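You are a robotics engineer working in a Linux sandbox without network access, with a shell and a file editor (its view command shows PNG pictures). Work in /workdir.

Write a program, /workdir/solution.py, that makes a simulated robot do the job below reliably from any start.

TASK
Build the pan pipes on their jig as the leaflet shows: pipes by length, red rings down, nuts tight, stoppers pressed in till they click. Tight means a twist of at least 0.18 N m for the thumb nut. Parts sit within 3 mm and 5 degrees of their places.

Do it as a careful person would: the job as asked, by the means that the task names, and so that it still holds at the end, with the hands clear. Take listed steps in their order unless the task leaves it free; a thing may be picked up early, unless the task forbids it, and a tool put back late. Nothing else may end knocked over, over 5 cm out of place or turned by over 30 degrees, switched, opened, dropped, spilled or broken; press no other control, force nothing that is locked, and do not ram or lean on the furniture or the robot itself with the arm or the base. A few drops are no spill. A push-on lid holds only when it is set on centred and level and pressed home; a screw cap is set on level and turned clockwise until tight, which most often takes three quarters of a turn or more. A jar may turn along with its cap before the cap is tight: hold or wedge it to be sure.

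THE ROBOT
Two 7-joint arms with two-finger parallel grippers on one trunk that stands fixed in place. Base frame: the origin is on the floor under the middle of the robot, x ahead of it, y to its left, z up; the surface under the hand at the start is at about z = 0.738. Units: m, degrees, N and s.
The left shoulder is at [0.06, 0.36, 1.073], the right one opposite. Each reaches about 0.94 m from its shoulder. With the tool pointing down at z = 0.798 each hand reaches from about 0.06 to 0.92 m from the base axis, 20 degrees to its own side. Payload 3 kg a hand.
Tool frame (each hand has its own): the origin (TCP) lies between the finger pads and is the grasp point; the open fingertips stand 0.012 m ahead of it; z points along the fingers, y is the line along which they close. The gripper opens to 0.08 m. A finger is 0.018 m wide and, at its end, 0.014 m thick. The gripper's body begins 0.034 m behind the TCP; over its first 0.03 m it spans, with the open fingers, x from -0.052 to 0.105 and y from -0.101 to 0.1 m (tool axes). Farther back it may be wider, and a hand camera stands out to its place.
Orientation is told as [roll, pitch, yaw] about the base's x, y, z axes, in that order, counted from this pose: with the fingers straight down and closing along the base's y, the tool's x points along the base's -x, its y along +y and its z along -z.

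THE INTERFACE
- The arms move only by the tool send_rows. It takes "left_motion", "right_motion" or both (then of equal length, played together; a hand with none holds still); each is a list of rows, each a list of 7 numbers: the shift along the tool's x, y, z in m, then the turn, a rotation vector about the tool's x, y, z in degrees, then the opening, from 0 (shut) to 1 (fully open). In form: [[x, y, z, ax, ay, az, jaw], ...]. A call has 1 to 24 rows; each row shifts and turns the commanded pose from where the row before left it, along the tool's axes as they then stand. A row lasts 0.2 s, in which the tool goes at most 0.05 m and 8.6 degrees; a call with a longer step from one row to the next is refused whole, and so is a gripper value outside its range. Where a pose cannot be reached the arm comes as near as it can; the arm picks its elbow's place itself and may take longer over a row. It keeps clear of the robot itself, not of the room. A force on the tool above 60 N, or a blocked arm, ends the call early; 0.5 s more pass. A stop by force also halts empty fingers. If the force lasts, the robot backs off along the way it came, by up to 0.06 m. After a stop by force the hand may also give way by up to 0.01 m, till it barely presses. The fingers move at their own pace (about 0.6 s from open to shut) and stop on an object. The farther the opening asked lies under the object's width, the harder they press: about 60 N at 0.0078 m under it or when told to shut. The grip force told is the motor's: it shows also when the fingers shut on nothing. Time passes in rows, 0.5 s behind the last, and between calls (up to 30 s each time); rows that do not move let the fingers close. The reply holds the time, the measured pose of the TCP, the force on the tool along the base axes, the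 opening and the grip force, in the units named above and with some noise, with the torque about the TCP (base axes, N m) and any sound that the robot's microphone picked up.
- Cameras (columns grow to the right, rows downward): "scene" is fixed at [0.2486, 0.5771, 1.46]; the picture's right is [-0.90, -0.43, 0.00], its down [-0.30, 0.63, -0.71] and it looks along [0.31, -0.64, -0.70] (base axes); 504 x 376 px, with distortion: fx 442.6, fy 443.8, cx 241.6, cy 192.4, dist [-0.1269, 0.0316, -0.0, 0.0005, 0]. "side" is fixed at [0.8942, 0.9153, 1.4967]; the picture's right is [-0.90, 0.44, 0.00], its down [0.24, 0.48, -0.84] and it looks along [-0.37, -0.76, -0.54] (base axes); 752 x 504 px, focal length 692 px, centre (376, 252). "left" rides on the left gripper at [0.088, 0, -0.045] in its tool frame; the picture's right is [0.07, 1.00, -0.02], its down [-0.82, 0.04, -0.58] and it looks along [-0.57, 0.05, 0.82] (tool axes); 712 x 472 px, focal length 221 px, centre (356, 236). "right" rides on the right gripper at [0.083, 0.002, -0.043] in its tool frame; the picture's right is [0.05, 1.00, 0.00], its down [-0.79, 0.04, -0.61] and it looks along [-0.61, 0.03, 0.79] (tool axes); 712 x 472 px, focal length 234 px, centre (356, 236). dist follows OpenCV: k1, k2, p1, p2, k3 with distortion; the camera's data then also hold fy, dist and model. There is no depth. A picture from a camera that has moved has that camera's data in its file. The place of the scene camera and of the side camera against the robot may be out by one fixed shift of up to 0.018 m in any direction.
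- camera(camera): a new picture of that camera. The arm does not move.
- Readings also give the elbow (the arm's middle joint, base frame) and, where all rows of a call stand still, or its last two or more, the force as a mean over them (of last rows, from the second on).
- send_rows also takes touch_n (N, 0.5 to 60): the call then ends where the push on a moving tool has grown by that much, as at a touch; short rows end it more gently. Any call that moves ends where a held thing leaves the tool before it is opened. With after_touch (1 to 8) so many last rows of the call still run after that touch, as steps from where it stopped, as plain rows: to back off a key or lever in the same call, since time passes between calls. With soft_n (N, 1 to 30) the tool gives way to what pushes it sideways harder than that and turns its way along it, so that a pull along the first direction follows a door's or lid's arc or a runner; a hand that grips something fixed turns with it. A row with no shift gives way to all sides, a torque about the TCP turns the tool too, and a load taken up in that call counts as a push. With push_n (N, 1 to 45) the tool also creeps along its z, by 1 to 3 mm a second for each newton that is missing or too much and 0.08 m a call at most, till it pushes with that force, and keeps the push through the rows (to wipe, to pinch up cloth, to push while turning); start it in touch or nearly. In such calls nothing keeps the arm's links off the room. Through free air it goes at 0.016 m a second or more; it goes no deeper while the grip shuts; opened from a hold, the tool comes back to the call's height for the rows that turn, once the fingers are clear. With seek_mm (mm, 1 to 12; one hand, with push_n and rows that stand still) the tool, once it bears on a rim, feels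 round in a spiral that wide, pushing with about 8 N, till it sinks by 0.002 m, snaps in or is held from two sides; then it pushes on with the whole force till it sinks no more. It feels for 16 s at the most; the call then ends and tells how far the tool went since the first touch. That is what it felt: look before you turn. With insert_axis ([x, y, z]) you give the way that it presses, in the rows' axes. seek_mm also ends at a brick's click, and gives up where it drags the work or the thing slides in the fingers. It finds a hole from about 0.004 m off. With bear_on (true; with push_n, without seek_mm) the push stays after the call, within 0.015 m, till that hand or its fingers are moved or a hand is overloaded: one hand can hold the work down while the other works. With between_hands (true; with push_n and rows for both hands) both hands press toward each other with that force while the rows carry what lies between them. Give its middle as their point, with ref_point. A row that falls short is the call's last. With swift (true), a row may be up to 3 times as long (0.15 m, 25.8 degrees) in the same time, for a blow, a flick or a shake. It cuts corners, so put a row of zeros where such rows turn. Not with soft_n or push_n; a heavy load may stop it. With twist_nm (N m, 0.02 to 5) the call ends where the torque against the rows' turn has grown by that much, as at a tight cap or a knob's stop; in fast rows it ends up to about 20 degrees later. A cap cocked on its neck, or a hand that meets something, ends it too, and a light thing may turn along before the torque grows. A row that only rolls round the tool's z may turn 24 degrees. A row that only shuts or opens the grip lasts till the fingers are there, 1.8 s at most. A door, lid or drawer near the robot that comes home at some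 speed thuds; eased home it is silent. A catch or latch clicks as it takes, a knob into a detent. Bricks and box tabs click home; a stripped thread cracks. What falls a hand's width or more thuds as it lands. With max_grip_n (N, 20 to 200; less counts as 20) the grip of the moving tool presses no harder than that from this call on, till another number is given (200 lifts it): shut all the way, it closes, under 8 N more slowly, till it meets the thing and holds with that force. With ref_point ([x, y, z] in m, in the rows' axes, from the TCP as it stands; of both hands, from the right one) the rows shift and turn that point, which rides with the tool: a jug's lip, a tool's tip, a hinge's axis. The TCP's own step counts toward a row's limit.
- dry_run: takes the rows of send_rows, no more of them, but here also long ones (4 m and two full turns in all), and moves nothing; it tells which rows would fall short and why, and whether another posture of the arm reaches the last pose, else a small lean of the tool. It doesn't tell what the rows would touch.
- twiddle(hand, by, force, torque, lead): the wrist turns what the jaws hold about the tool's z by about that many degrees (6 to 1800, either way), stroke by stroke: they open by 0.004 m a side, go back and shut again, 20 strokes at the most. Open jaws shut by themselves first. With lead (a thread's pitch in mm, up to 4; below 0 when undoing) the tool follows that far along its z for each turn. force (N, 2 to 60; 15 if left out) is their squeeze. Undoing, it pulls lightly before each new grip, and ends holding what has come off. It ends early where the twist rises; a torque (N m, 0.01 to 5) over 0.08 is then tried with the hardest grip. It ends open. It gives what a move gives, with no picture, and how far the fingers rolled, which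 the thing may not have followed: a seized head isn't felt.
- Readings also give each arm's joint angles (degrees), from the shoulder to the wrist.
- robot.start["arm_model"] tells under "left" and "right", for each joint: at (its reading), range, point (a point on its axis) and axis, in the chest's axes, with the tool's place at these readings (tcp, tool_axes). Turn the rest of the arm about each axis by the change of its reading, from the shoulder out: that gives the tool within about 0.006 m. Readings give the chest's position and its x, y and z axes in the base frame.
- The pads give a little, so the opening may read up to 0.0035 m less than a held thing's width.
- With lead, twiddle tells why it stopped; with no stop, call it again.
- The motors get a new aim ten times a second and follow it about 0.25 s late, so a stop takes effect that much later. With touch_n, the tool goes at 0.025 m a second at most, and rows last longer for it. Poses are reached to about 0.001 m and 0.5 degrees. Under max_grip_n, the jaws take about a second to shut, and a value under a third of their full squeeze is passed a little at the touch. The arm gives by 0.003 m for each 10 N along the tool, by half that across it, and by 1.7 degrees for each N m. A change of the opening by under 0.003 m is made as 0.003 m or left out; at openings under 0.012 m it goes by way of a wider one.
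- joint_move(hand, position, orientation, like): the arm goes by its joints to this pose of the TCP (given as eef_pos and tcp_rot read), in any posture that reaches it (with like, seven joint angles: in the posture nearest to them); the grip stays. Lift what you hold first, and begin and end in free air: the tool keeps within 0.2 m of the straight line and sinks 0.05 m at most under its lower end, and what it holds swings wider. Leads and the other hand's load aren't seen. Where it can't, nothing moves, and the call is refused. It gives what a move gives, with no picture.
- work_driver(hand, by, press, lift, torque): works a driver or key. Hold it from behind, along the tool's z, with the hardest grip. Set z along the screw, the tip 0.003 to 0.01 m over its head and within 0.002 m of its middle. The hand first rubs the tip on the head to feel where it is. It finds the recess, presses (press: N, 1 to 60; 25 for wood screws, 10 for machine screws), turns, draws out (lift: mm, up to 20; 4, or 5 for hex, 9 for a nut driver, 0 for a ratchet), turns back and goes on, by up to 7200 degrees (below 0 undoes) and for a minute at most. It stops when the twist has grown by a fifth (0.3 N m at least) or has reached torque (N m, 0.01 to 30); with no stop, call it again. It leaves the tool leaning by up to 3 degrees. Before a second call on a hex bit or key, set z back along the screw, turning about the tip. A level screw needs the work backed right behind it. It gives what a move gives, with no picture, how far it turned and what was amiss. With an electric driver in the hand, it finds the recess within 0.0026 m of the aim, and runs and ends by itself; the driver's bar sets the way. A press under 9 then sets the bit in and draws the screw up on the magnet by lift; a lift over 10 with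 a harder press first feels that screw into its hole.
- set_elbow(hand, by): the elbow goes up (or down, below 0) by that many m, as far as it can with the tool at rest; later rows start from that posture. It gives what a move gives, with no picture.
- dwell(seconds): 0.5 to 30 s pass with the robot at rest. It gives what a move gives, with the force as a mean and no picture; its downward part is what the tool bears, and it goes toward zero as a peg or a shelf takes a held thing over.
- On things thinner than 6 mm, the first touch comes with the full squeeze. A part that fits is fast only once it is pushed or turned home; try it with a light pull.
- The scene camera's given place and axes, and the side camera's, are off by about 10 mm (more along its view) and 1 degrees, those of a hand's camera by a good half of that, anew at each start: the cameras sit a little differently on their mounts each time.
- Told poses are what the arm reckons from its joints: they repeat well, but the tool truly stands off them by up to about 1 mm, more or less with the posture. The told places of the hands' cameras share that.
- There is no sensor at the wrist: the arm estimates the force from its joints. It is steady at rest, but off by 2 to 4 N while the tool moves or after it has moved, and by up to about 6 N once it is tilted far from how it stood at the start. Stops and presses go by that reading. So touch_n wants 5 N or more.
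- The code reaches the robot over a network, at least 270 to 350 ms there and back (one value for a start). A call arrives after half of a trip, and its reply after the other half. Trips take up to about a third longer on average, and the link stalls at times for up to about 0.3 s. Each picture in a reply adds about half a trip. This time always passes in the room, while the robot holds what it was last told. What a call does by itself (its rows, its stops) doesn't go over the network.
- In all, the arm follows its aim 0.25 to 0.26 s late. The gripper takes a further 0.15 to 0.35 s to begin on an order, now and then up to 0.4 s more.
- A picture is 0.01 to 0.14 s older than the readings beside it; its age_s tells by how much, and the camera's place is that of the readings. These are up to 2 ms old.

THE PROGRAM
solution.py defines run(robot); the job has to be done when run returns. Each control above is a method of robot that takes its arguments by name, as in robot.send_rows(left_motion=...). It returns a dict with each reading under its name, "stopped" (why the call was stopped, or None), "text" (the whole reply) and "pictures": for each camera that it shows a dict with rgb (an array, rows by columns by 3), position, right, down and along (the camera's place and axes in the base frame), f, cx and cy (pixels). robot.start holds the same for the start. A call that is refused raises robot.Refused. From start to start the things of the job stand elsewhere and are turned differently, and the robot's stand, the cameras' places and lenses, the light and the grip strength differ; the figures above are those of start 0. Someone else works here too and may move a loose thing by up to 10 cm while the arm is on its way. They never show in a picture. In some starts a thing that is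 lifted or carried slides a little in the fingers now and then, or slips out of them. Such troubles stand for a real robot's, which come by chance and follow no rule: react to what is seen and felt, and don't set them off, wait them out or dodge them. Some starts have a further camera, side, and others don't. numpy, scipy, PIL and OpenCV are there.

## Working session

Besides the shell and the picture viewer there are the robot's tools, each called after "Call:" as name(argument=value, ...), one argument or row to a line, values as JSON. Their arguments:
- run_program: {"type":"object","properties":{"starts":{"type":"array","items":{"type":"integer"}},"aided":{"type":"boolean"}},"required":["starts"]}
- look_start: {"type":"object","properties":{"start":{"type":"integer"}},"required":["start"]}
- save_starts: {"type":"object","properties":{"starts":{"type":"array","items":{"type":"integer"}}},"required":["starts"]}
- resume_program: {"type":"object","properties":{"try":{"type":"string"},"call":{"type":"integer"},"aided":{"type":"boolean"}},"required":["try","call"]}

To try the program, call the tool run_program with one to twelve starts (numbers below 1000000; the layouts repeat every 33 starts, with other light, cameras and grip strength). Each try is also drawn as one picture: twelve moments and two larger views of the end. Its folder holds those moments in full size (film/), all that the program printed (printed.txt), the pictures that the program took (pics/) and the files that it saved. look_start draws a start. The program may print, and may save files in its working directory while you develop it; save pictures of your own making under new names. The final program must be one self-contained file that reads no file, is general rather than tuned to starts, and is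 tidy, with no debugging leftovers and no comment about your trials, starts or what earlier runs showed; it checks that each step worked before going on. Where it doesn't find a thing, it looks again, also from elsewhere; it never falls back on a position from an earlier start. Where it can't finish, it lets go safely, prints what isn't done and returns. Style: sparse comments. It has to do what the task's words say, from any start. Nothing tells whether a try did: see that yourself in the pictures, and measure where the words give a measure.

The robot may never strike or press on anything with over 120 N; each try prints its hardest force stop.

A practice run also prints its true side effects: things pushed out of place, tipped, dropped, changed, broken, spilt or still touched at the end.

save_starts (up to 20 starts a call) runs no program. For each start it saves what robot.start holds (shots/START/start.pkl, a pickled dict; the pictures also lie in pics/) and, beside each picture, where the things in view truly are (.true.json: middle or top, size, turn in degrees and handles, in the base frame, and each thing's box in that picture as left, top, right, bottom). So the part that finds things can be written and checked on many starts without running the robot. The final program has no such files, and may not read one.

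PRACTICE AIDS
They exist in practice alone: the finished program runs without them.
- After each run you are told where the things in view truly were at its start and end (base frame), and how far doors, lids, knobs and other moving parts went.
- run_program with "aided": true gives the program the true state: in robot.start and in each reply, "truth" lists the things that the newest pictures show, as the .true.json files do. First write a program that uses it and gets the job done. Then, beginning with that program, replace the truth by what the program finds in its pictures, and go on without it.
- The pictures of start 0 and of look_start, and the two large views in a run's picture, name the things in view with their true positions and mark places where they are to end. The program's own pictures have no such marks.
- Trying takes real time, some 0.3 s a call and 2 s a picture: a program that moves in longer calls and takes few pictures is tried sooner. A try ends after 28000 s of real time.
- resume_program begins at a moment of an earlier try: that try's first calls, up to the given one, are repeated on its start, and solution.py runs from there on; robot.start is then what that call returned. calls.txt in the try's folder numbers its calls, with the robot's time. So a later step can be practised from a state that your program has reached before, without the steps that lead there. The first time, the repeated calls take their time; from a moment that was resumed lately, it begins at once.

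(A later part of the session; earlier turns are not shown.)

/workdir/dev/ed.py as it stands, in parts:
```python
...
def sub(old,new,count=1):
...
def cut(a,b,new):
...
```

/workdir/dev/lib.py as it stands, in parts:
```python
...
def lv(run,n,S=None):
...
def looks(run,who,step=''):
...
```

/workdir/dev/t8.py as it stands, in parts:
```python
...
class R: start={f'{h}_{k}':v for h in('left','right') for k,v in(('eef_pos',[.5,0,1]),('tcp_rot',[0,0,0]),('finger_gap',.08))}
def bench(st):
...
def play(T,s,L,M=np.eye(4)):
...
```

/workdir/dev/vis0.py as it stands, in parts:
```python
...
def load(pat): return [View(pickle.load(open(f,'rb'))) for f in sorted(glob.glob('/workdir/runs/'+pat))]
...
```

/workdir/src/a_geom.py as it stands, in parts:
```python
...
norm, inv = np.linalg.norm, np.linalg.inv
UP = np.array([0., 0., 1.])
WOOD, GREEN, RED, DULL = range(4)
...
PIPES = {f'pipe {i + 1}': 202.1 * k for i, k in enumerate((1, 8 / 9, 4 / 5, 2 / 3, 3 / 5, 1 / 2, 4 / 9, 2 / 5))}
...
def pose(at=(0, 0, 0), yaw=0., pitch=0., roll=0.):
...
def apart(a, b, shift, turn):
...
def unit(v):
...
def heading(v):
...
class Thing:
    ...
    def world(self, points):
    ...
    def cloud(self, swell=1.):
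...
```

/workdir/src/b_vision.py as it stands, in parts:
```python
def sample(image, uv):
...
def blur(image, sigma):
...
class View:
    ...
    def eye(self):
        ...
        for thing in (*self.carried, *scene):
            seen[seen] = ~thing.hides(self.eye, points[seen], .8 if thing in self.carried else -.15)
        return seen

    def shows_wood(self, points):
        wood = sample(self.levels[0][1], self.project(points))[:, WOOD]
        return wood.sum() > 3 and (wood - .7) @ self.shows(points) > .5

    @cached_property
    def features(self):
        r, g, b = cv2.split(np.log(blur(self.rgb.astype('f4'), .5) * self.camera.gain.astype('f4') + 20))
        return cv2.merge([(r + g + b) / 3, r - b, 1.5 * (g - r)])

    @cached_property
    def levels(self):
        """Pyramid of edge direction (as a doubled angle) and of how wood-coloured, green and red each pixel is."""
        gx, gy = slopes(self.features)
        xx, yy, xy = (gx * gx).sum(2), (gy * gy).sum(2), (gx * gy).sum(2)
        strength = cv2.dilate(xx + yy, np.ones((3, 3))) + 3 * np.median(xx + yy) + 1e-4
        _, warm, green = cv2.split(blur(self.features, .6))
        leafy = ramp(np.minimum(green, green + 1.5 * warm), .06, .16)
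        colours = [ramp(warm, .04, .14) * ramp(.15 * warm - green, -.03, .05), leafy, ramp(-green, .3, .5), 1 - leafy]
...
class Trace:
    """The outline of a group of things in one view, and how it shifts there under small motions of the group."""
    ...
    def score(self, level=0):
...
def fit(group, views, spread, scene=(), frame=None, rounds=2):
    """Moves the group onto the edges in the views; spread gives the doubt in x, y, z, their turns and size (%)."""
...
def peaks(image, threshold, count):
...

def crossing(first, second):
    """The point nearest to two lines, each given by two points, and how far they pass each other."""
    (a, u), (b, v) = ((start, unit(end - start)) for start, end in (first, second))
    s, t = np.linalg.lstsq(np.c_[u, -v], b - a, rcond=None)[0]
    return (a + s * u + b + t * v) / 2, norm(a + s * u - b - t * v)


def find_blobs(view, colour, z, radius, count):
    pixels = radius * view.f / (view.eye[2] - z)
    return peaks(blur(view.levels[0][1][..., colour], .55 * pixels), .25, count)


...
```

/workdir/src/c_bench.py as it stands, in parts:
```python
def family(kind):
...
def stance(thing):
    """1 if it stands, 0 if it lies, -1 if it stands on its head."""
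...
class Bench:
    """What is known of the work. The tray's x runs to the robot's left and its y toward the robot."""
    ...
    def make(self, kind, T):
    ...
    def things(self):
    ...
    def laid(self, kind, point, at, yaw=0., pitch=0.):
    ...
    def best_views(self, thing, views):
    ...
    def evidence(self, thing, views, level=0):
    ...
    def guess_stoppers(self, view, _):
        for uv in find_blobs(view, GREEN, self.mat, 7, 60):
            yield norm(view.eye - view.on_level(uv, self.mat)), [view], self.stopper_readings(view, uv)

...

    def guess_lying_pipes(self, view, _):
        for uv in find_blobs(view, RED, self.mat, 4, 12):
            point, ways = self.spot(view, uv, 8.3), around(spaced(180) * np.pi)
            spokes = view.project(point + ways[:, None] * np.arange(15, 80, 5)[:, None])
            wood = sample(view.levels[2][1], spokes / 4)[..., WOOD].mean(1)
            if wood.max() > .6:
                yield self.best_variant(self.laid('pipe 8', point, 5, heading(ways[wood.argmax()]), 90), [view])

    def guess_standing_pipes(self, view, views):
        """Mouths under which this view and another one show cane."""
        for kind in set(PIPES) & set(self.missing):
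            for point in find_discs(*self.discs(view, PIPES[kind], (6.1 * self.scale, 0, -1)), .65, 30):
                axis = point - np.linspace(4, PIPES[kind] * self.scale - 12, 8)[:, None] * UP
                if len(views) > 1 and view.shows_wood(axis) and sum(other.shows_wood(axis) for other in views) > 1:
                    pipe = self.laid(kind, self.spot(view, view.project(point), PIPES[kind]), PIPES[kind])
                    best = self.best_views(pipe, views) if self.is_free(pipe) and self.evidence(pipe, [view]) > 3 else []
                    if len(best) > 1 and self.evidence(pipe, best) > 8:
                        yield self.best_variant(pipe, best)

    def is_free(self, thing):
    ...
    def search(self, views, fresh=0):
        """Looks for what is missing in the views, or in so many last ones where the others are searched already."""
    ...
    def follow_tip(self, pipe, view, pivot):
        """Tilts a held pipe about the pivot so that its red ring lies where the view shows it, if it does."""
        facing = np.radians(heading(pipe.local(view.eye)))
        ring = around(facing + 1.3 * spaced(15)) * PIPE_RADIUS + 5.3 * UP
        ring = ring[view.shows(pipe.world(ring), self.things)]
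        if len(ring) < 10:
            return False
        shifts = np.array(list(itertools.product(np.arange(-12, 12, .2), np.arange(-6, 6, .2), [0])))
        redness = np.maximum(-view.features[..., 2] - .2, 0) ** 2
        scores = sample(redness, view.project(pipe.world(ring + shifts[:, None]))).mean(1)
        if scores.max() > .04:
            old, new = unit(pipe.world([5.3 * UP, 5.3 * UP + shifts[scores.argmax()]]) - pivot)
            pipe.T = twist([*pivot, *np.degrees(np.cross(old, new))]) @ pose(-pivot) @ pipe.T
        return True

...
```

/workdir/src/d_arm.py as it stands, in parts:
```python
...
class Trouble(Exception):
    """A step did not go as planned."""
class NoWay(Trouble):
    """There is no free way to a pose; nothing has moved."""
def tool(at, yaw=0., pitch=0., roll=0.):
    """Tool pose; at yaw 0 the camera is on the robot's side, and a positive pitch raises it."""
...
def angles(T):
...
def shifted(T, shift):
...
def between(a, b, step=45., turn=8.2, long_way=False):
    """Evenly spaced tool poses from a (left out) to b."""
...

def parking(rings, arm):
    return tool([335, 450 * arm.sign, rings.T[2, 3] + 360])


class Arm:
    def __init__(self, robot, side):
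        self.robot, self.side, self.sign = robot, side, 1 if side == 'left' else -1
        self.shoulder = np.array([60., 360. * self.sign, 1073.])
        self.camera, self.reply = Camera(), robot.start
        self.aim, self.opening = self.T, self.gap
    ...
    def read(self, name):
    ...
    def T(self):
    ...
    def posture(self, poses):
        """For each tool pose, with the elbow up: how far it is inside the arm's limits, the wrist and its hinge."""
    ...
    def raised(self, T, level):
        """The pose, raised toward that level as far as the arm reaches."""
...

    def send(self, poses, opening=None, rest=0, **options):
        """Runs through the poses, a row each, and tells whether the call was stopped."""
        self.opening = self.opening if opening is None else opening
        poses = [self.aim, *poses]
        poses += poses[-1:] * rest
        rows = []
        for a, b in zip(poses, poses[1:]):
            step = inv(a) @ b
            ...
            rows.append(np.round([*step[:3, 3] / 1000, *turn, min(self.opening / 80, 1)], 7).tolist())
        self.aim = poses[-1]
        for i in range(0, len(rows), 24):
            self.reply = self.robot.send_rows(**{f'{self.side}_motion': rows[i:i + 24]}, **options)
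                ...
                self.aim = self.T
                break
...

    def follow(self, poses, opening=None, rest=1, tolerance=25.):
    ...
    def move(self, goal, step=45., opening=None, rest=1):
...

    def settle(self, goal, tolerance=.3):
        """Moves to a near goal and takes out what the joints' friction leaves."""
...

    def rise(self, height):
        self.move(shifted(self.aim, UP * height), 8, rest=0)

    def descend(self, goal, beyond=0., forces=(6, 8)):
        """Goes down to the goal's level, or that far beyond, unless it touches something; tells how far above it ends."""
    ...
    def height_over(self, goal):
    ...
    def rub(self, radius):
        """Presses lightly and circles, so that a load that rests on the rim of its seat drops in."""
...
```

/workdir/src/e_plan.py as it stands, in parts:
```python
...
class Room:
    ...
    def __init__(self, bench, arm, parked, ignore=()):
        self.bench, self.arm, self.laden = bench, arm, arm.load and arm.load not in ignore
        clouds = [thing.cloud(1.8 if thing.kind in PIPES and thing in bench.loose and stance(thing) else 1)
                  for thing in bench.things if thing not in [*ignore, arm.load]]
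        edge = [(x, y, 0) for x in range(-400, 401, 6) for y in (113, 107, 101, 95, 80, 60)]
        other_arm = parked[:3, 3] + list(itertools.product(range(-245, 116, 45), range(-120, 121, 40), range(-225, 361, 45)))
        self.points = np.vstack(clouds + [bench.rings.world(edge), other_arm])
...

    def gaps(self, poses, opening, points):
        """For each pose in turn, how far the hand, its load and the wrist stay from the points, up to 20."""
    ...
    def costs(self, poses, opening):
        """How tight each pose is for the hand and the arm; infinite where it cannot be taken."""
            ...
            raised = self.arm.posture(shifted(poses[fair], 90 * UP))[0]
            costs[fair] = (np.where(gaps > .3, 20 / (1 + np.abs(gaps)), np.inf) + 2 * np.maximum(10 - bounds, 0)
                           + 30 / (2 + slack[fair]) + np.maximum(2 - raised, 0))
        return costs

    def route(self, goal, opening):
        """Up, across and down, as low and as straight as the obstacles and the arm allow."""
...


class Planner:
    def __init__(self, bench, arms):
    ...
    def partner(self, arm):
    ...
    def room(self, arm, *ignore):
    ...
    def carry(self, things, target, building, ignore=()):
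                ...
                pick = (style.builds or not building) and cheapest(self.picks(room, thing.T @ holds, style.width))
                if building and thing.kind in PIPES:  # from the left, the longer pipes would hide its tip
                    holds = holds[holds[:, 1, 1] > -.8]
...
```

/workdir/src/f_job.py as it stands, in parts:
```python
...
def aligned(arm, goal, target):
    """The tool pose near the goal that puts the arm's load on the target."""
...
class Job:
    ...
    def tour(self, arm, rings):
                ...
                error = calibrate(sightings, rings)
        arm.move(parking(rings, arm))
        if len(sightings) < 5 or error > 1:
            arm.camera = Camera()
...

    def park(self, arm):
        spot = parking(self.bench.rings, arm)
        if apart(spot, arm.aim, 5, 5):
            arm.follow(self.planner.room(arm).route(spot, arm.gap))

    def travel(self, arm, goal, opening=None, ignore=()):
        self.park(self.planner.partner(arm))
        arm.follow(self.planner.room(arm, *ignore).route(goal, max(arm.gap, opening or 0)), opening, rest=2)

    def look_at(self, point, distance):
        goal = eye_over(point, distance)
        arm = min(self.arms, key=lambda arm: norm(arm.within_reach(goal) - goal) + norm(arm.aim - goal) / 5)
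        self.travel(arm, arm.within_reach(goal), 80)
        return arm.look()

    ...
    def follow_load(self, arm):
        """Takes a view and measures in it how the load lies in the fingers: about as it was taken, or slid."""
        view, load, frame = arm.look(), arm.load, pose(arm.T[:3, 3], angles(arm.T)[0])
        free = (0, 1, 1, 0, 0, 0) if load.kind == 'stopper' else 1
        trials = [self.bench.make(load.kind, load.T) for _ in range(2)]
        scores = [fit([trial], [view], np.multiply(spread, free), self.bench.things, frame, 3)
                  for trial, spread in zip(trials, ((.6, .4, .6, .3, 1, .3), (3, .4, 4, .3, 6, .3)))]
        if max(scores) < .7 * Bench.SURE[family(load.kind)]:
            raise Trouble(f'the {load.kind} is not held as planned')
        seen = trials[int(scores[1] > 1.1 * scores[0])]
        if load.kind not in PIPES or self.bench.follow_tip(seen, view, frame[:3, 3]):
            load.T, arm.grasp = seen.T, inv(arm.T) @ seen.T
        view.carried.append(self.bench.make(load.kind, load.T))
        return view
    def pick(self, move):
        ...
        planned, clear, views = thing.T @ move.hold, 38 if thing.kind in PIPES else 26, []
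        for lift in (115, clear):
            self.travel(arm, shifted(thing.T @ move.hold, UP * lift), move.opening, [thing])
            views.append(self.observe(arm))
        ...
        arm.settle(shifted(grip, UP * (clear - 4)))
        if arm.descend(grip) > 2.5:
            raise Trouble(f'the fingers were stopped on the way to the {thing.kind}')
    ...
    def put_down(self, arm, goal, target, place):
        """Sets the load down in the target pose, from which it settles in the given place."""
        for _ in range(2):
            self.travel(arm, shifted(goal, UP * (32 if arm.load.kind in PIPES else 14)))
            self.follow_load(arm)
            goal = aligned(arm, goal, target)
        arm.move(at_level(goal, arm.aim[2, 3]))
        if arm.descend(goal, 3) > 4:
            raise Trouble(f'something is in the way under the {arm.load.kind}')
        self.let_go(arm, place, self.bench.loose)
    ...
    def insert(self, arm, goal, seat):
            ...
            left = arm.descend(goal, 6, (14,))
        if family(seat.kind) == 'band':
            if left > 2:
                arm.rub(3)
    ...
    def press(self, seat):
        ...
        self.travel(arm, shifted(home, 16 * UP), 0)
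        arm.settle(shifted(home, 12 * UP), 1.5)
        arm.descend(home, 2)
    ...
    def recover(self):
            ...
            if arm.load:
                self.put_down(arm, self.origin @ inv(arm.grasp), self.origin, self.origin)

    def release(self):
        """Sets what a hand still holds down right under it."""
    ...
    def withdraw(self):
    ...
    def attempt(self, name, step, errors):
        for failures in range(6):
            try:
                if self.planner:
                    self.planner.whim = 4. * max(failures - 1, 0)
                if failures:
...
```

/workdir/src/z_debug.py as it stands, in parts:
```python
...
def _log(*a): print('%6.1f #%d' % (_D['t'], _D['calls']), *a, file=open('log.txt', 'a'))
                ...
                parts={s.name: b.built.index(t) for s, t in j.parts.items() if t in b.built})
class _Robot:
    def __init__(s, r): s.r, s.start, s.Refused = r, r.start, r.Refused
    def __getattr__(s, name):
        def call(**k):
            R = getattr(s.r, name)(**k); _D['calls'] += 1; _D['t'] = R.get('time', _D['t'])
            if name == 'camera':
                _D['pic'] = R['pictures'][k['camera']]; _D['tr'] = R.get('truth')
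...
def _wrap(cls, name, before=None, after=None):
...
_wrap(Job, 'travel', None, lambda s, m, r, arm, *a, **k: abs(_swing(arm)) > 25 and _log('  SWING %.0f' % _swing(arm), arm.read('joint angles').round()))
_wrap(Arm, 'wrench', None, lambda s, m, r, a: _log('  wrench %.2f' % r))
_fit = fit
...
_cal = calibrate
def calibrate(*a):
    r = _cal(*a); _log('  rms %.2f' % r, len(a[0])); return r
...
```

```bash
cd /workdir/dev; cat ed.py; cat > e1.py <<'E'
from ed import *
cut('def crossing(first','def find_blobs','')
sub('''def parking(rings, arm):
    return tool([335, 450 * arm.sign, rings.T[2, 3] + 360])
''','''def parking(rings, arm):
    return tool([335, 450 * arm.sign, rings.T[2, 3] + 360])


def rows_for(poses, opening):
    steps = inv(poses[:-1]) @ poses[1:]
    turns = Rotation.from_matrix(steps[:, :3, :3]).as_rotvec(degrees=True)
    return np.c_[steps[:, :3, 3] / 1000, turns, [min(opening / 80, 1)] * len(steps)].round(7).tolist()
''')
cut('''        rows = []
        for a, b in zip(poses, poses[1:]):''','''        self.aim = poses[-1]
''','''        rows = rows_for(poses, self.opening)
''')
sub('''    def send(self, poses''','''    def manages(self, poses):
        marks = [self.aim, *poses[::-(len(poses) // 24 + 1)][::-1]]
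        return 'fall short' not in self.robot.dry_run(**{f'{self.side}_motion': rows_for(marks, self.opening)})['text']

    @property
    def twisted(self):
        return abs(self.read('joint angles')[2]) > 45

    def fold(self, goal):
        """Goes by the joints to a pose beside the shoulder, ending with the elbow up."""
        self.reply = self.robot.joint_move(hand=self.side, position=(goal[:3, 3] / 1000).tolist(),
                                           orientation=angles(goal)[::-1].tolist(), like=[-18, -50, 0, 156, 0, 75, -18])
        self.aim = self.T

    def send(self, poses''')
cut('    def settle(self','    def rise(','''    def settle(self, goal):
        """Comes down on a near goal and aims off by what the joints' friction leaves."""
        above = shifted(goal, 3 * UP)
        self.follow(between(self.aim, above, 10) + between(above, goal, 1.6), tolerance=5)
        self.send([shifted(self.aim @ inv(self.T) @ goal, -1.2 * UP)])

''')
sub("arm.settle(shifted(home, 12 * UP), 1.5)","arm.settle(shifted(home, 12 * UP))")

# planner
sub('''        clouds = [thing.cloud(1.8 if thing.kind in PIPES and thing in bench.loose and stance(thing) else 1)
''','''        clouds = [thing.cloud((1.8 if thing in bench.loose else 1.3) if thing.kind in PIPES and stance(thing) else 1)
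''')
sub("range(-120, 121, 40)","range(-140, 141, 40)")
sub('''                           + 30 / (2 + slack[fair]) + np.maximum(2 - raised, 0))''','''                           + 30 / (2 + slack[fair]) + np.maximum(2 - raised, 0) + np.maximum(300 - reach, 0) / 2)''')
sub('''            costs[fair] = (''','''            reach = norm(poses[fair, :2, 3] - self.arm.shoulder[:2], axis=1)
            costs[fair] = (''')
cut('    def route(self','class Planner','''    def route(self, goal, opening, margin, bend, long_way, rises):
        """Up, across and down, by the first of the rises that the obstacles and the arm allow."""
        start, arm = self.arm.aim, self.arm
        side = unit(np.cross(UP, goal[:3, 3] - start[:3, 3] + [1e-3, 0, 0]))
        at_start, at_goal = self.gaps([start, goal], opening, self.points)
        least_slack = min(0, *arm.posture([start, goal])[0]) - 3
        for rise in rises:
            a, b = (arm.raised(T, max(start[2, 3], goal[2, 3]) + rise) for T in (start, goal))
            across = [a] + between(a, b, 14 if bend else 30, 4 if bend else 8.2, long_way)
            across = [shifted(T, side * bend * np.sin(share)) for T, share in zip(across, np.linspace(0, np.pi, len(across)))]
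            places = np.array(across)[:, :3, 3]
            needs = np.minimum(margin, at_goal - 1 + .3 * norm(places - b[:3, 3], axis=1))
            if margin < 8:
                needs = np.minimum(needs, at_start - 1 + .2 * norm(places - a[:3, 3], axis=1))
            if (arm.posture(across)[0].min() > least_slack and norm(np.diff(places, axis=0), axis=1).max() < 49
                    and all(gap > need for gap, need in zip(self.gaps(across, opening, self.points), needs))):
                up = between(start, a, 30) + [a] if apart(start, a, 1, 1) else []
                down = [b] + between(b, goal, 25) if apart(goal, b, 1, 1) else [goal]
                return up + across[1:-1] + between(across[-2], b, 12) + down

    def way_to(self, goal, opening):
        """The widest and straightest route; of the first few, one that the arm manages from its present posture."""
        shapes = itertools.product((15, 8, 4), (0, 70, -70, 140, -140), (False, True), (range(0, 261, 20), range(-180, 0, 30)))
        tried = []
        for route in itertools.islice(filter(None, (self.route(goal, opening, *shape) for shape in shapes)), 7):
            if self.arm.manages(route):
                return route
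            tried.append(route)
        if not tried:
            raise NoWay(f'no free way for the {self.arm.side} arm')
        return tried[0]


''')
sub('''                if building and thing.kind in PIPES:  # from the left, the longer pipes would hide its tip''',
    '''                if building and family(thing.kind) in ('pipe', 'stopper'):  # from the left, the longer pipes would hide it''')

# job
sub("        arm.move(parking(rings, arm))\n","        arm.move(shifted(parking(rings, arm), [100, -100 * arm.sign, 0]))\n        arm.fold(parking(rings, arm))\n")
cut('    def park(self, arm)','    def look_at(','''    def park(self, arm):
        spot = parking(self.bench.rings, arm)
        if arm.height_over(spot) < -30:
            arm.follow(self.planner.room(arm).way_to(shifted(spot, [135, -280 * arm.sign, 0]), arm.gap))
        if apart(spot, arm.aim, 8, 5):
            arm.fold(spot)

    def travel(self, arm, goal, opening=None, ignore=()):
        self.park(self.planner.partner(arm))
        if arm.twisted and not arm.load and norm((goal - arm.aim)[:2, 3]) > 30:
            self.park(arm)
        arm.follow(self.planner.room(arm, *ignore).way_to(goal, max(arm.gap, opening or 0)), opening, rest=2)

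''')
sub('''        free = (0, 1, 1, 0, 0, 0) if load.kind == 'stopper' else 1
        trials = [self.bench.make(load.kind, load.T) for _ in range(2)]
        scores = [fit([trial], [view], np.multiply(spread, free), self.bench.things, frame, 3)
                  for trial, spread in zip(trials, ((.6, .4, .6, .3, 1, .3), (3, .4, 4, .3, 6, .3)))]
        if max(scores) < .7 * Bench.SURE[family(load.kind)]:
            raise Trouble(f'the {load.kind} is not held as planned')
        seen = trials[int(scores[1] > 1.1 * scores[0])]
        if load.kind not in PIPES or self.bench.follow_tip(seen, view, frame[:3, 3]):
            load.T, arm.grasp = seen.T, inv(arm.T) @ seen.T
''','''        if Trace([load], view, self.bench.things).share > .2:
            spreads = np.array([(.6 * (load.kind not in PIPES), .4, .6, .3, 1, .3), (3, .4, 4, .3, 6, .3)])
            spreads *= (0, 1, 1, 0, 0, 0) if load.kind == 'stopper' else 1
            trials = [self.bench.make(load.kind, load.T) for _ in spreads]
            scores = [fit([trial], [view], spread, self.bench.things, frame, 3) for trial, spread in zip(trials, spreads)]
            if max(scores) < .7 * Bench.SURE[family(load.kind)]:
                raise Trouble(f'the {load.kind} is not held as planned')
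            seen = trials[int(scores[1] > 1.1 * scores[0])]
            if load.kind not in PIPES or self.bench.follow_tip(seen, view, frame[:3, 3]):
                load.T, arm.grasp = seen.T, inv(arm.T) @ seen.T
''')
sub('''        for lift in (115, clear):
            self.travel(arm, shifted(thing.T @ move.hold, UP * lift), move.opening, [thing])''','''        for lift, ignore in ((115, []), (clear, [thing])):
            self.travel(arm, shifted(thing.T @ move.hold, UP * lift), move.opening, ignore)''')
sub("if arm.descend(grip) > 2.5:","if arm.descend(grip, 2 * (move.rest is not None and not stance(thing))) > 2.5:")
sub('''        for _ in range(2):
            self.travel(arm, shifted(goal, UP * (32 if arm.load.kind in PIPES else 14)))
            self.follow_load(arm)
            goal = aligned(arm, goal, target)
''','''        for _ in range(2):
            self.travel(arm, shifted(goal, UP * (32 if arm.load.kind in PIPES else 14)))
            if arm.load.kind == 'stopper':
                break
            self.follow_load(arm)
            goal = aligned(arm, goal, target)
''')
sub('''        if family(seat.kind) == 'band':
            if left > 2:''','''        if seat.kind in PIPES and seat.short <= left < seat.lead - 15:
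            arm.rub(2.2)
            left = arm.descend(goal, 4)
        if family(seat.kind) == 'band':
            if left > 2:''')
sub('''                self.put_down(arm, self.origin @ inv(arm.grasp), self.origin, self.origin)
''','''                self.put_down(arm, self.origin @ inv(arm.grasp), self.origin, self.origin)
        self.withdraw()
''')
sub("for failures in range(6):","for failures in range(8):")
sub("self.planner.whim = 4. * max(failures - 1, 0)","self.planner.whim = 3. * failures")
E
python3 e1.py; grep -n "\.route(" *.py | cut -c1-140
```

```text
import glob
def sub(old,new,count=1):
    hits=[f for f in glob.glob('/workdir/src/*.py') if old in open(f).read()]
    assert len(hits)==1 or (count==0 and hits),(len(hits),old)
    for f in hits:
        s=open(f).read(); assert count==0 or s.count(old)==count,(s.count(old),old); open(f,'w').write(s.replace(old,new))
def cut(a,b,new):
    hits=[f for f in glob.glob('/workdir/src/[a-y]*.py') if a in open(f).read()]; assert len(hits)==1,(len(hits),a)
    s=open(hits[0]).read(); i=s.index(a); j=s.index(b,i+1) if b else len(s); open(hits[0],'w').write(s[:i]+new+s[j:])
e1.py:74:        for route in itertools.islice(filter(None, (self.route(goal, opening, *shape) for shape in shapes)), 7):
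t8.py:21:            try: nr=len(P.room(a).route(shifted(m.goal,UP*(66 if k in PIPES and m.rest is None else 30)),m.opening))
```

```bash
cd /workdir/dev; cat > e2.py <<'E'
from ed import *
sub('''self.origin, self.origin)
        self.withdraw()
''','''self.origin, self.origin)
        if self.planner:
            self.withdraw()
''')
cut('    def guess_lying_pipes','    def guess_standing_pipes','''    def guess_lying_pipes(self, view, views):
        """Red rings from which cane runs on; the pipe may rest on other things."""
        for uv, kind in itertools.product(find_blobs(view, view.redness, self.mat, 3, .03, 25), set(PIPES) & set(self.missing)):
            point, axis = self.spot(view, uv, 10), np.linspace(15, PIPES[kind] - 5, 8)[:, None] * UP
            ways = [self.laid(kind, point, 5.3, yaw, 90) for yaw in range(0, 360, 3)]
            ways = [pipe for pipe in ways if view.shows_wood(pipe.world(axis)) and self.is_free(pipe)]
            pipe = max(ways, key=lambda pipe: self.evidence(pipe, [view], 1), default=None)
            if pipe and len(best := self.best_views(pipe, views)) > 1:
                fit([pipe], best, (3, 3, 4, 0, 3, 2), self.things, pose(pipe.middle, heading(pipe.T[:3, 2])), 3)
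                yield -self.evidence(pipe, best), best, [pipe]

''')
cut('def find_blobs','def calibrate','''def find_blobs(view, image, z, radius, threshold, count):
    pixels = radius * view.f / (view.eye[2] - z)
    return peaks(blur(image, .55 * pixels), threshold, count)


''')
sub("find_blobs(view, GREEN, self.mat, 7, 60)","find_blobs(view, view.levels[0][1][..., GREEN], self.mat, 7, .25, 60)")
sub('''        redness = np.maximum(-view.features[..., 2] - .2, 0) ** 2
        scores = sample(redness,''','''        scores = sample(view.redness,''')
sub('''    @cached_property
    def levels(''','''    @cached_property
    def redness(self):
        return np.maximum(-self.features[..., 2] - .2, 0) ** 2

    @cached_property
    def levels(''')
sub('''            if name == 'camera':''','''            if name == 'dry_run':
                _D['calls'] -= _DRY
                if 'short' in R['text']: _log('  DRY', R['text'][:170].replace('\\n', ' '))
            elif name == 'camera':''')
sub("class _Robot:","_DRY = 0\nclass _Robot:")
sub("_wrap(Arm, 'wrench'","_wrap(Arm, 'fold', lambda s, g: s.read('joint angles').round(), lambda s, m, r, g: _log('  fold', m, s.read('joint angles').round()))\n_wrap(Arm, 'wrench'")
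E
python3 e2.py; sed -i 's/P.room(a).route(/P.room(a).way_to(/' t8.py; cat t8.py | head -12; cat > t32.py <<'E'
from lib import *
run='014_start10'; ns=looks(run,'look_at')[1:11]; V=[]; b=lv(run,ns[0])[1]
for n in ns:
    V.append(lv(run,n)[0]); t=time.time(); b.search(V,1); print(n,b.missing,'%.1fs'%(time.time()-t))
    if not b.missing: break
p=b.loose[-1]; print(p.kind,p.middle,p.T[:3,2],b.mat,[round(Trace([p],v,b.things).score(),2) for v in V])
E
OMP_NUM_THREADS=1 python3 t32.py
```

```text
from lib import *
cv2.setNumThreads(1)
class R: start={f'{h}_{k}':v for h in('left','right') for k,v in(('eef_pos',[.5,0,1]),('tcp_rot',[0,0,0]),('finger_gap',.08))}
def bench(st):
    f=f'/workdir/dev/bench{st}.pkl'
    if not os.path.exists(f):
        V,r=load5(st); fit([r],V[2:9],(1,1,1,0,0,.3,.5)); B=Bench(r); B.search([V[2],V[7],V[8],V[9],V[15],V[16],V[17]])
        pickle.dump((r.T,r.scale,[(t.kind,t.T) for t in B.loose]),open(f,'wb'))
    T,s,L=pickle.load(open(f,'rb')); return T,s,L
def play(T,s,L,M=np.eye(4)):
    B=Bench(Thing('rings',M@T,s)); B.loose=[B.make(k,M@t) for k,t in L]; A=[Arm(R,'right'),Arm(R,'left')]; P=Planner(B,A)
    for a in A: a.aim=parking(B.rings,a)
111 ['pipe 6'] 0.6s
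112 [] 0.7s
pipe 6 [ 616.22 -299.07  755.62] [ 0.92 -0.38 -0.03] 747.4621025530456 [np.float64(0.7), np.float64(0.71)]
```

```bash
cd /workdir/dev; sed -i 's/^def bench(st):/Arm.manages=lambda s,p:True\ndef bench(st):/' t8.py; export OMP_NUM_THREADS=1; (python3 t8.py 1 3 4 7 8 14 > o1.txt 2>&1 &  python3 t8.py 17 18 33 36 43 67 > o2.txt 2>&1; wait); cat o1.txt o2.txt | cut -c1-230 | head -50; tail -22 t8.py | cut -c1-220
```

```text
Still running in the background as job /tmp/bash_jobs.1000/75c8aae58aa8 (pid 6713).
```

```bash
cd /workdir/dev; cat o1.txt o2.txt | cut -c1-230 | head -50; tail -22 t8.py | cut -c1-220; ps aux | grep t8 | head -3
```

```text
1 [626.  11.] rests 8 [(13, 'R95/-48 c26'), (18, 'L-115/-12 c33>R95/-48 c11 20s'), (19, 'R5/0 c44>R95/-48 c11 13s')]
3 [511. -90.] rests 6 [(16, 'R-52/0 c26>R83/-43 c11 22s'), (17, 'R-67/0 c29>R98/-43 c12 19s'), (18, 'R128/-12 c37>R83/-43 c11 16s'), (19, 'R-67/0 c26>R83/-48 c12 10s')]
  NR right [503.85 255.81 794.58] [-166.24   45.      0.  ] [703.56 106.35 974.25] [103.76 -48.    -0.  ] [23.08 18.83] [np.float64(9.954292961977188), np.float64(7.376973594668188)]
     [52. 46. 40. 33. 26. 20. 14. 10.  7.  5.  5.  6.  8. 11. 15. 19.] [-7.  4. 20. 20. 20. 20. 20. 20. 20. 18.  4. -3. -4. -3.  1.  7.]
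     [50. 43. 36. 28. 21. 14.  8.  4.  1. -0. -0.  1.  4.  8. 12. 17.] [-18.   1.  20.  20.  20.  20.  20.  20.  20.  20.  20.  20.  20.  20.  20.  20.]
     [46. 37. 29. 21. 13.  6. -0. -4. -7. -8. -8. -6. -3.  2.  7. 12.] [-15.   9.  20.  20.  20.  20.  20.  20.  20.  20.  20.  20.  20.  20.  20.  20.]
  NR right [503.85 255.81 794.58] [-166.24   45.      0.  ] [709.16  83.48 946.72] [103.76 -48.    -0.  ] [23.08 21.12] [np.float64(9.954292961977188), np.float64(5.820727513025885)]
     [51. 48. 42. 36. 30. 24. 19. 15. 12. 10. 10. 11. 12. 15. 18. 21.] [-19.   3.  20.  20.  20.  20.   9.   2.  15.  -4. -12.  -4.  -6.  -6.  -1.   6.]
     [52. 46. 39. 32. 26. 19. 14. 10.  7.  6.  6.  7.  9. 12. 16. 20.] [-13.  11.  20.  20.  20.  20.  20.  20.  20.  20.  15.  12.  16.  20.  20.  20.]
     [49. 41. 34. 26. 19. 12.  7.  3. -0. -1. -1.  0.  3.  7. 12. 16.] [-9.  3. 20. 20. 20. 20. 20. 20. 20. 20. 20. 20. 20. 20. 20. 20.]
  NR right [503.85 255.81 794.58] [-166.24   50.      0.  ] [714.77  60.61 932.96] [103.76 -43.     0.  ] [14.22 22.54] [np.float64(9.106078865385257), np.float64(9.441897534224639)]
     [40. 51. 46. 41. 35. 30. 25. 21. 18. 15. 14. 14. 15. 17. 20. 23.] [ -9.   3.  20.  20.  20.  17.   3.   8.  10. -14. -16.  -4.  -6.  -3.   1.   9.]
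     [46. 50. 45. 39. 32. 26. 21. 17. 13. 11. 10. 11. 12. 15. 18. 21.] [-12.  -5.  20.  20.  20.  20.  20.  20.  20.  20.  17.  15.  20.  20.  20.  20.]
     [52. 47. 40. 33. 27. 20. 14. 10.  6.  4.  4.  5.  7. 10. 13. 18.] [-19.   4.  20.  20.  20.  20.  20.  20.  20.  20.  20.  20.  20.  20.  20.  20.]
  NR right [503.85 255.81 794.58] [-166.24   50.      0.  ] [718.29  37.51 912.31] [ 88.76 -43.     0.  ] [14.22 38.85] [np.float64(9.106078865385257), np.float64(7.057560156604848)]
     [37. 48. 47. 43. 38. 34. 30. 27. 24. 23. 22. 23. 24. 26. 29. 32. 36. 39.] [-17.  -3.  20.  20.  20.  12.   3.   5.  11.  -4. -21. -20.  -5.  -2.  -7.  -5.  -2.   7.]
     [43. 51. 47. 42. 37. 32. 27. 24. 21. 19. 19. 20. 21. 24. 27. 31. 35. 39.] [-14.   6.  18.  20.  20.  20.  20.  20.  20.  17.  16.  17.  14.  15.  20.  20.  20.  20.]
     [49. 49. 44. 38. 32. 26. 22. 18. 15. 13. 13. 14. 16. 19. 23. 28. 32. 37.] [-7. -5. 15. 20. 20. 20. 20. 20. 20. 20. 20. 20. 20. 20. 20. 20. 20. 20.]
4 [608.  55.] rests 7 [(13, 'L74/0 c25'), (14, 'L-166/0 c10>R104/-48 c13 NOROUTE 13s'), (15, 'L-166/0 c14>R104/-48 c12 NOROUTE 15s'), (16, 'L-136/-12 c22>R104/-43 c13 NOROUTE 21s'), (17, 'L-76/0 c21>R89/-43 c13 NOROUTE 17s'), (19,
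7 [488.  -6.] rests 7 [(8, 'L60/0 c23'), (19, 'R-91/3 c25>R90/-48 c12 10s')]
8 [ 500. -123.] rests 5 [(19, 'R70/0 c26>R85/-48 c10 9s')]
14 [591. -26.] rests 4 [(19, 'L-5/0 c23>R85/-48 c10 9s')]
17 [509.  22.] rests 9 []
18 [582. 123.] rests 8 [(18, 'R-23/0 c27>R97/-48 c12 18s'), (19, 'L-68/-12 c27>R97/-48 c11 12s')]
33 [505. -12.] rests 5 []
36 [510. -91.] rests 6 [(16, 'R-52/0 c26>R83/-43 c11 21s'), (17, 'R-67/0 c29>R98/-43 c13 19s'), (18, 'R128/-12 c38>R83/-43 c12 17s'), (19, 'R-67/0 c27>R83/-48 c12 10s')]
    J=B.jig.T; steps=[('post band',[0,0,32]),('plain band',[0,0,65.7]),('nut',[-130.7,0,77.4]),('nut',[130.7,0,77.4])]+[(k,[x,0,20.7]) for k,x in zip(PIPES,HOLES_X)]+[('stopper',[x,0,20.7+l-SHANK]) for l,x in zip(PIPES.v
    out=[]
    for i,(k,at) in enumerate(steps):
        seat=J@pose(np.array(at)*s); ign=[B.built[i-7]] if k=="stopper" else [B.built[1]] if k=="nut" else []; t0=time.time(); txt=''
        for n in range(5):
            m=P.plan(k,seat,*ign)
            if not m: txt+='NONE'; th=[t for t in B.loose if t.kind==k][0]; B.loose.remove(th); th.T=seat; B.built.append(th); break
            a=m.arm; a.aim=shifted(m.thing.T@m.hold,30*UP); B.loose.remove(m.thing); a.load=m.thing; a.grasp=inv(m.hold)
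            try: nr=len(P.room(a).way_to(shifted(m.goal,UP*(66 if k in PIPES and m.rest is None else 30)),m.opening))
            except Trouble:
                nr=-1; r=P.room(a); g=shifted(m.goal,UP*(66 if k in PIPES and m.rest is None else 30)); print('  NR',a.side,a.aim[:3,3],angles(a.aim),g[:3,3],angles(g),a.posture([a.aim,g])[0],list(r.gaps([a.aim,g],m.open
                for h in (0,60,120):
                    Q=between(at_level(a.aim,max(a.aim[2,3],g[2,3])+h),shifted(g,UP*h)); print('    ',a.posture(Q)[0].round(),np.round(list(r.gaps(Q,m.opening,r.points))))
            a.load=None; a.aim=m.goal; y,p,_=angles(m.goal)
            txt+=(m.thing.kind+':' if m.thing.kind!=k else '')+'%s%.0f/%.0f c%.0f'%(a.side[0].upper(),y,p,m.cost)+(' NOROUTE' if nr<0 else '')+('>' if m.rest is not None else '')
            if m.rest is None: m.thing.T=seat; B.built.append(m.thing); break
            m.thing.T=m.rest; B.loose.append(m.thing)
        out.append(txt+(' %.0fs'%(time.time()-t0) if time.time()-t0>4 else ''))
    return out
if __name__=='__main__':
  for st in map(int,sys.argv[1:]):
    T,s,L=bench(st); o=play(T,s,L); print(st,T[:2,3].round(),'rests',sum(x.count('>') for x in o),[(i,x) for i,x in enumerate(o) if 'NO' in x or max(map(int,re.findall(r' c(\d+)',x)))>22],flush=True)
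agent     6850  0.0  0.0   4320  2692 ?        S    10:54   0:00 grep t8
```

```bash
cd /workdir/dev; kill -INT 6718; sleep 2; tail -30 o2.txt | grep -E "File|Error|Interrupt" | cut -c1-120
```

```text
  File "/workdir/dev/t8.py", line 35, in <module>
  File "/workdir/dev/t8.py", line 19, in play
  File "<string>", line 1129, in plan
  File "<string>", line 1101, in detour
  File "<string>", line 1067, in carry
  File "<string>", line 936, in cheapest
  File "<string>", line 1052, in picks
  File "<string>", line 1038, in recall
  File "<string>", line 1031, in choose
  File "<string>", line 974, in costs
  File "<string>", line 974, in <genexpr>
  File "<string>", line 965, in gaps
KeyboardInterrupt
```

```bash
cd /workdir/dev; export OMP_NUM_THREADS=1; python3 - <<'E'
from ed import *
sub("range(-225, 361, 45)","range(-270, 361, 45)")
E
sed -i 's/^                for h in (0,60,120):/                for h in ():/' t8.py; cat > t8b.py <<'E'
from t8 import *
_p=Planner.plan
def plan(s,k,*a):
    t=time.time(); m=_p(s,k,*a); print(k,m and round(m.cost),'%.0fs'%(time.time()-t),end='; ',flush=True); return m
Planner.plan=plan
print(play(*bench(int(sys.argv[1]))))
E
(timeout 200 python3 t8b.py 43 > o1.txt 2>&1 & timeout 200 python3 t8.py 4 > o2.txt; wait); cat o1.txt o2.txt | cut -c1-900
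```

```text
post band 9 0s; plain band 29 0s; nut 9 0s; nut 6 2s; nut 11 0s; pipe 1 3 0s; pipe 2 10 0s; pipe 3 10 0s; pipe 4 13 1s; pipe 5 10 0s; pipe 6 9 0s; pipe 7 9 0s; pipe 8 8 0s; stopper 10 1s; stopper 13 0s; stopper 11 13s; stopper 12 0s; stopper 16 24s; stopper 12 0s; stopper 19 20s; stopper 14 0s; stopper 22 18s; stopper 12 0s; stopper 26 13s; stopper 12 0s; stopper 35 10s; stopper 13 0s; ['R76/0 c9', 'R76/0 c29', 'R150/0 c9', 'pipe 2:R151/0 c6>R125/0 c11', 'R121/0 c3', 'R76/0 c10', 'R76/-18 c10', 'R76/-18 c13', 'R76/-18 c10', 'R76/0 c9', 'R76/0 c9', 'R76/0 c8', 'R76/0 c10', 'R76/0 c13', 'L16/0 c11>R76/-43 c12 14s', 'L16/0 c16>R76/-43 c12 24s', 'R-179/0 c19>R76/-43 c14 20s', 'L-89/0 c22>R91/-43 c12 18s', 'L-75/3 c26>R76/-43 c12 13s', 'R-44/0 c35>R76/-43 c13 10s']
4 [608.  55.] rests 7 [(13, 'L74/0 c25'), (17, 'R104/0 c24>R89/-43 c14 14s'), (18, 'R-76/0 c24>R89/-48 c15 9s')]
```

```bash
cd /workdir/dev; python3 - <<'E'
s=open('sm').read()
s=s.replace("    elif k=='rub':","    elif k=='DRY': out[-1]+=' dry'\n    elif k=='fold' and abs(float(re.findall(r'-?\\d+\\.',l[l.index('['):])[2]))>45: out[-1]+=' F'\n    elif k=='rub':")
open('sm','w').write(s)
E
python3 build.py bad=14
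```

```text
1655 lines
```

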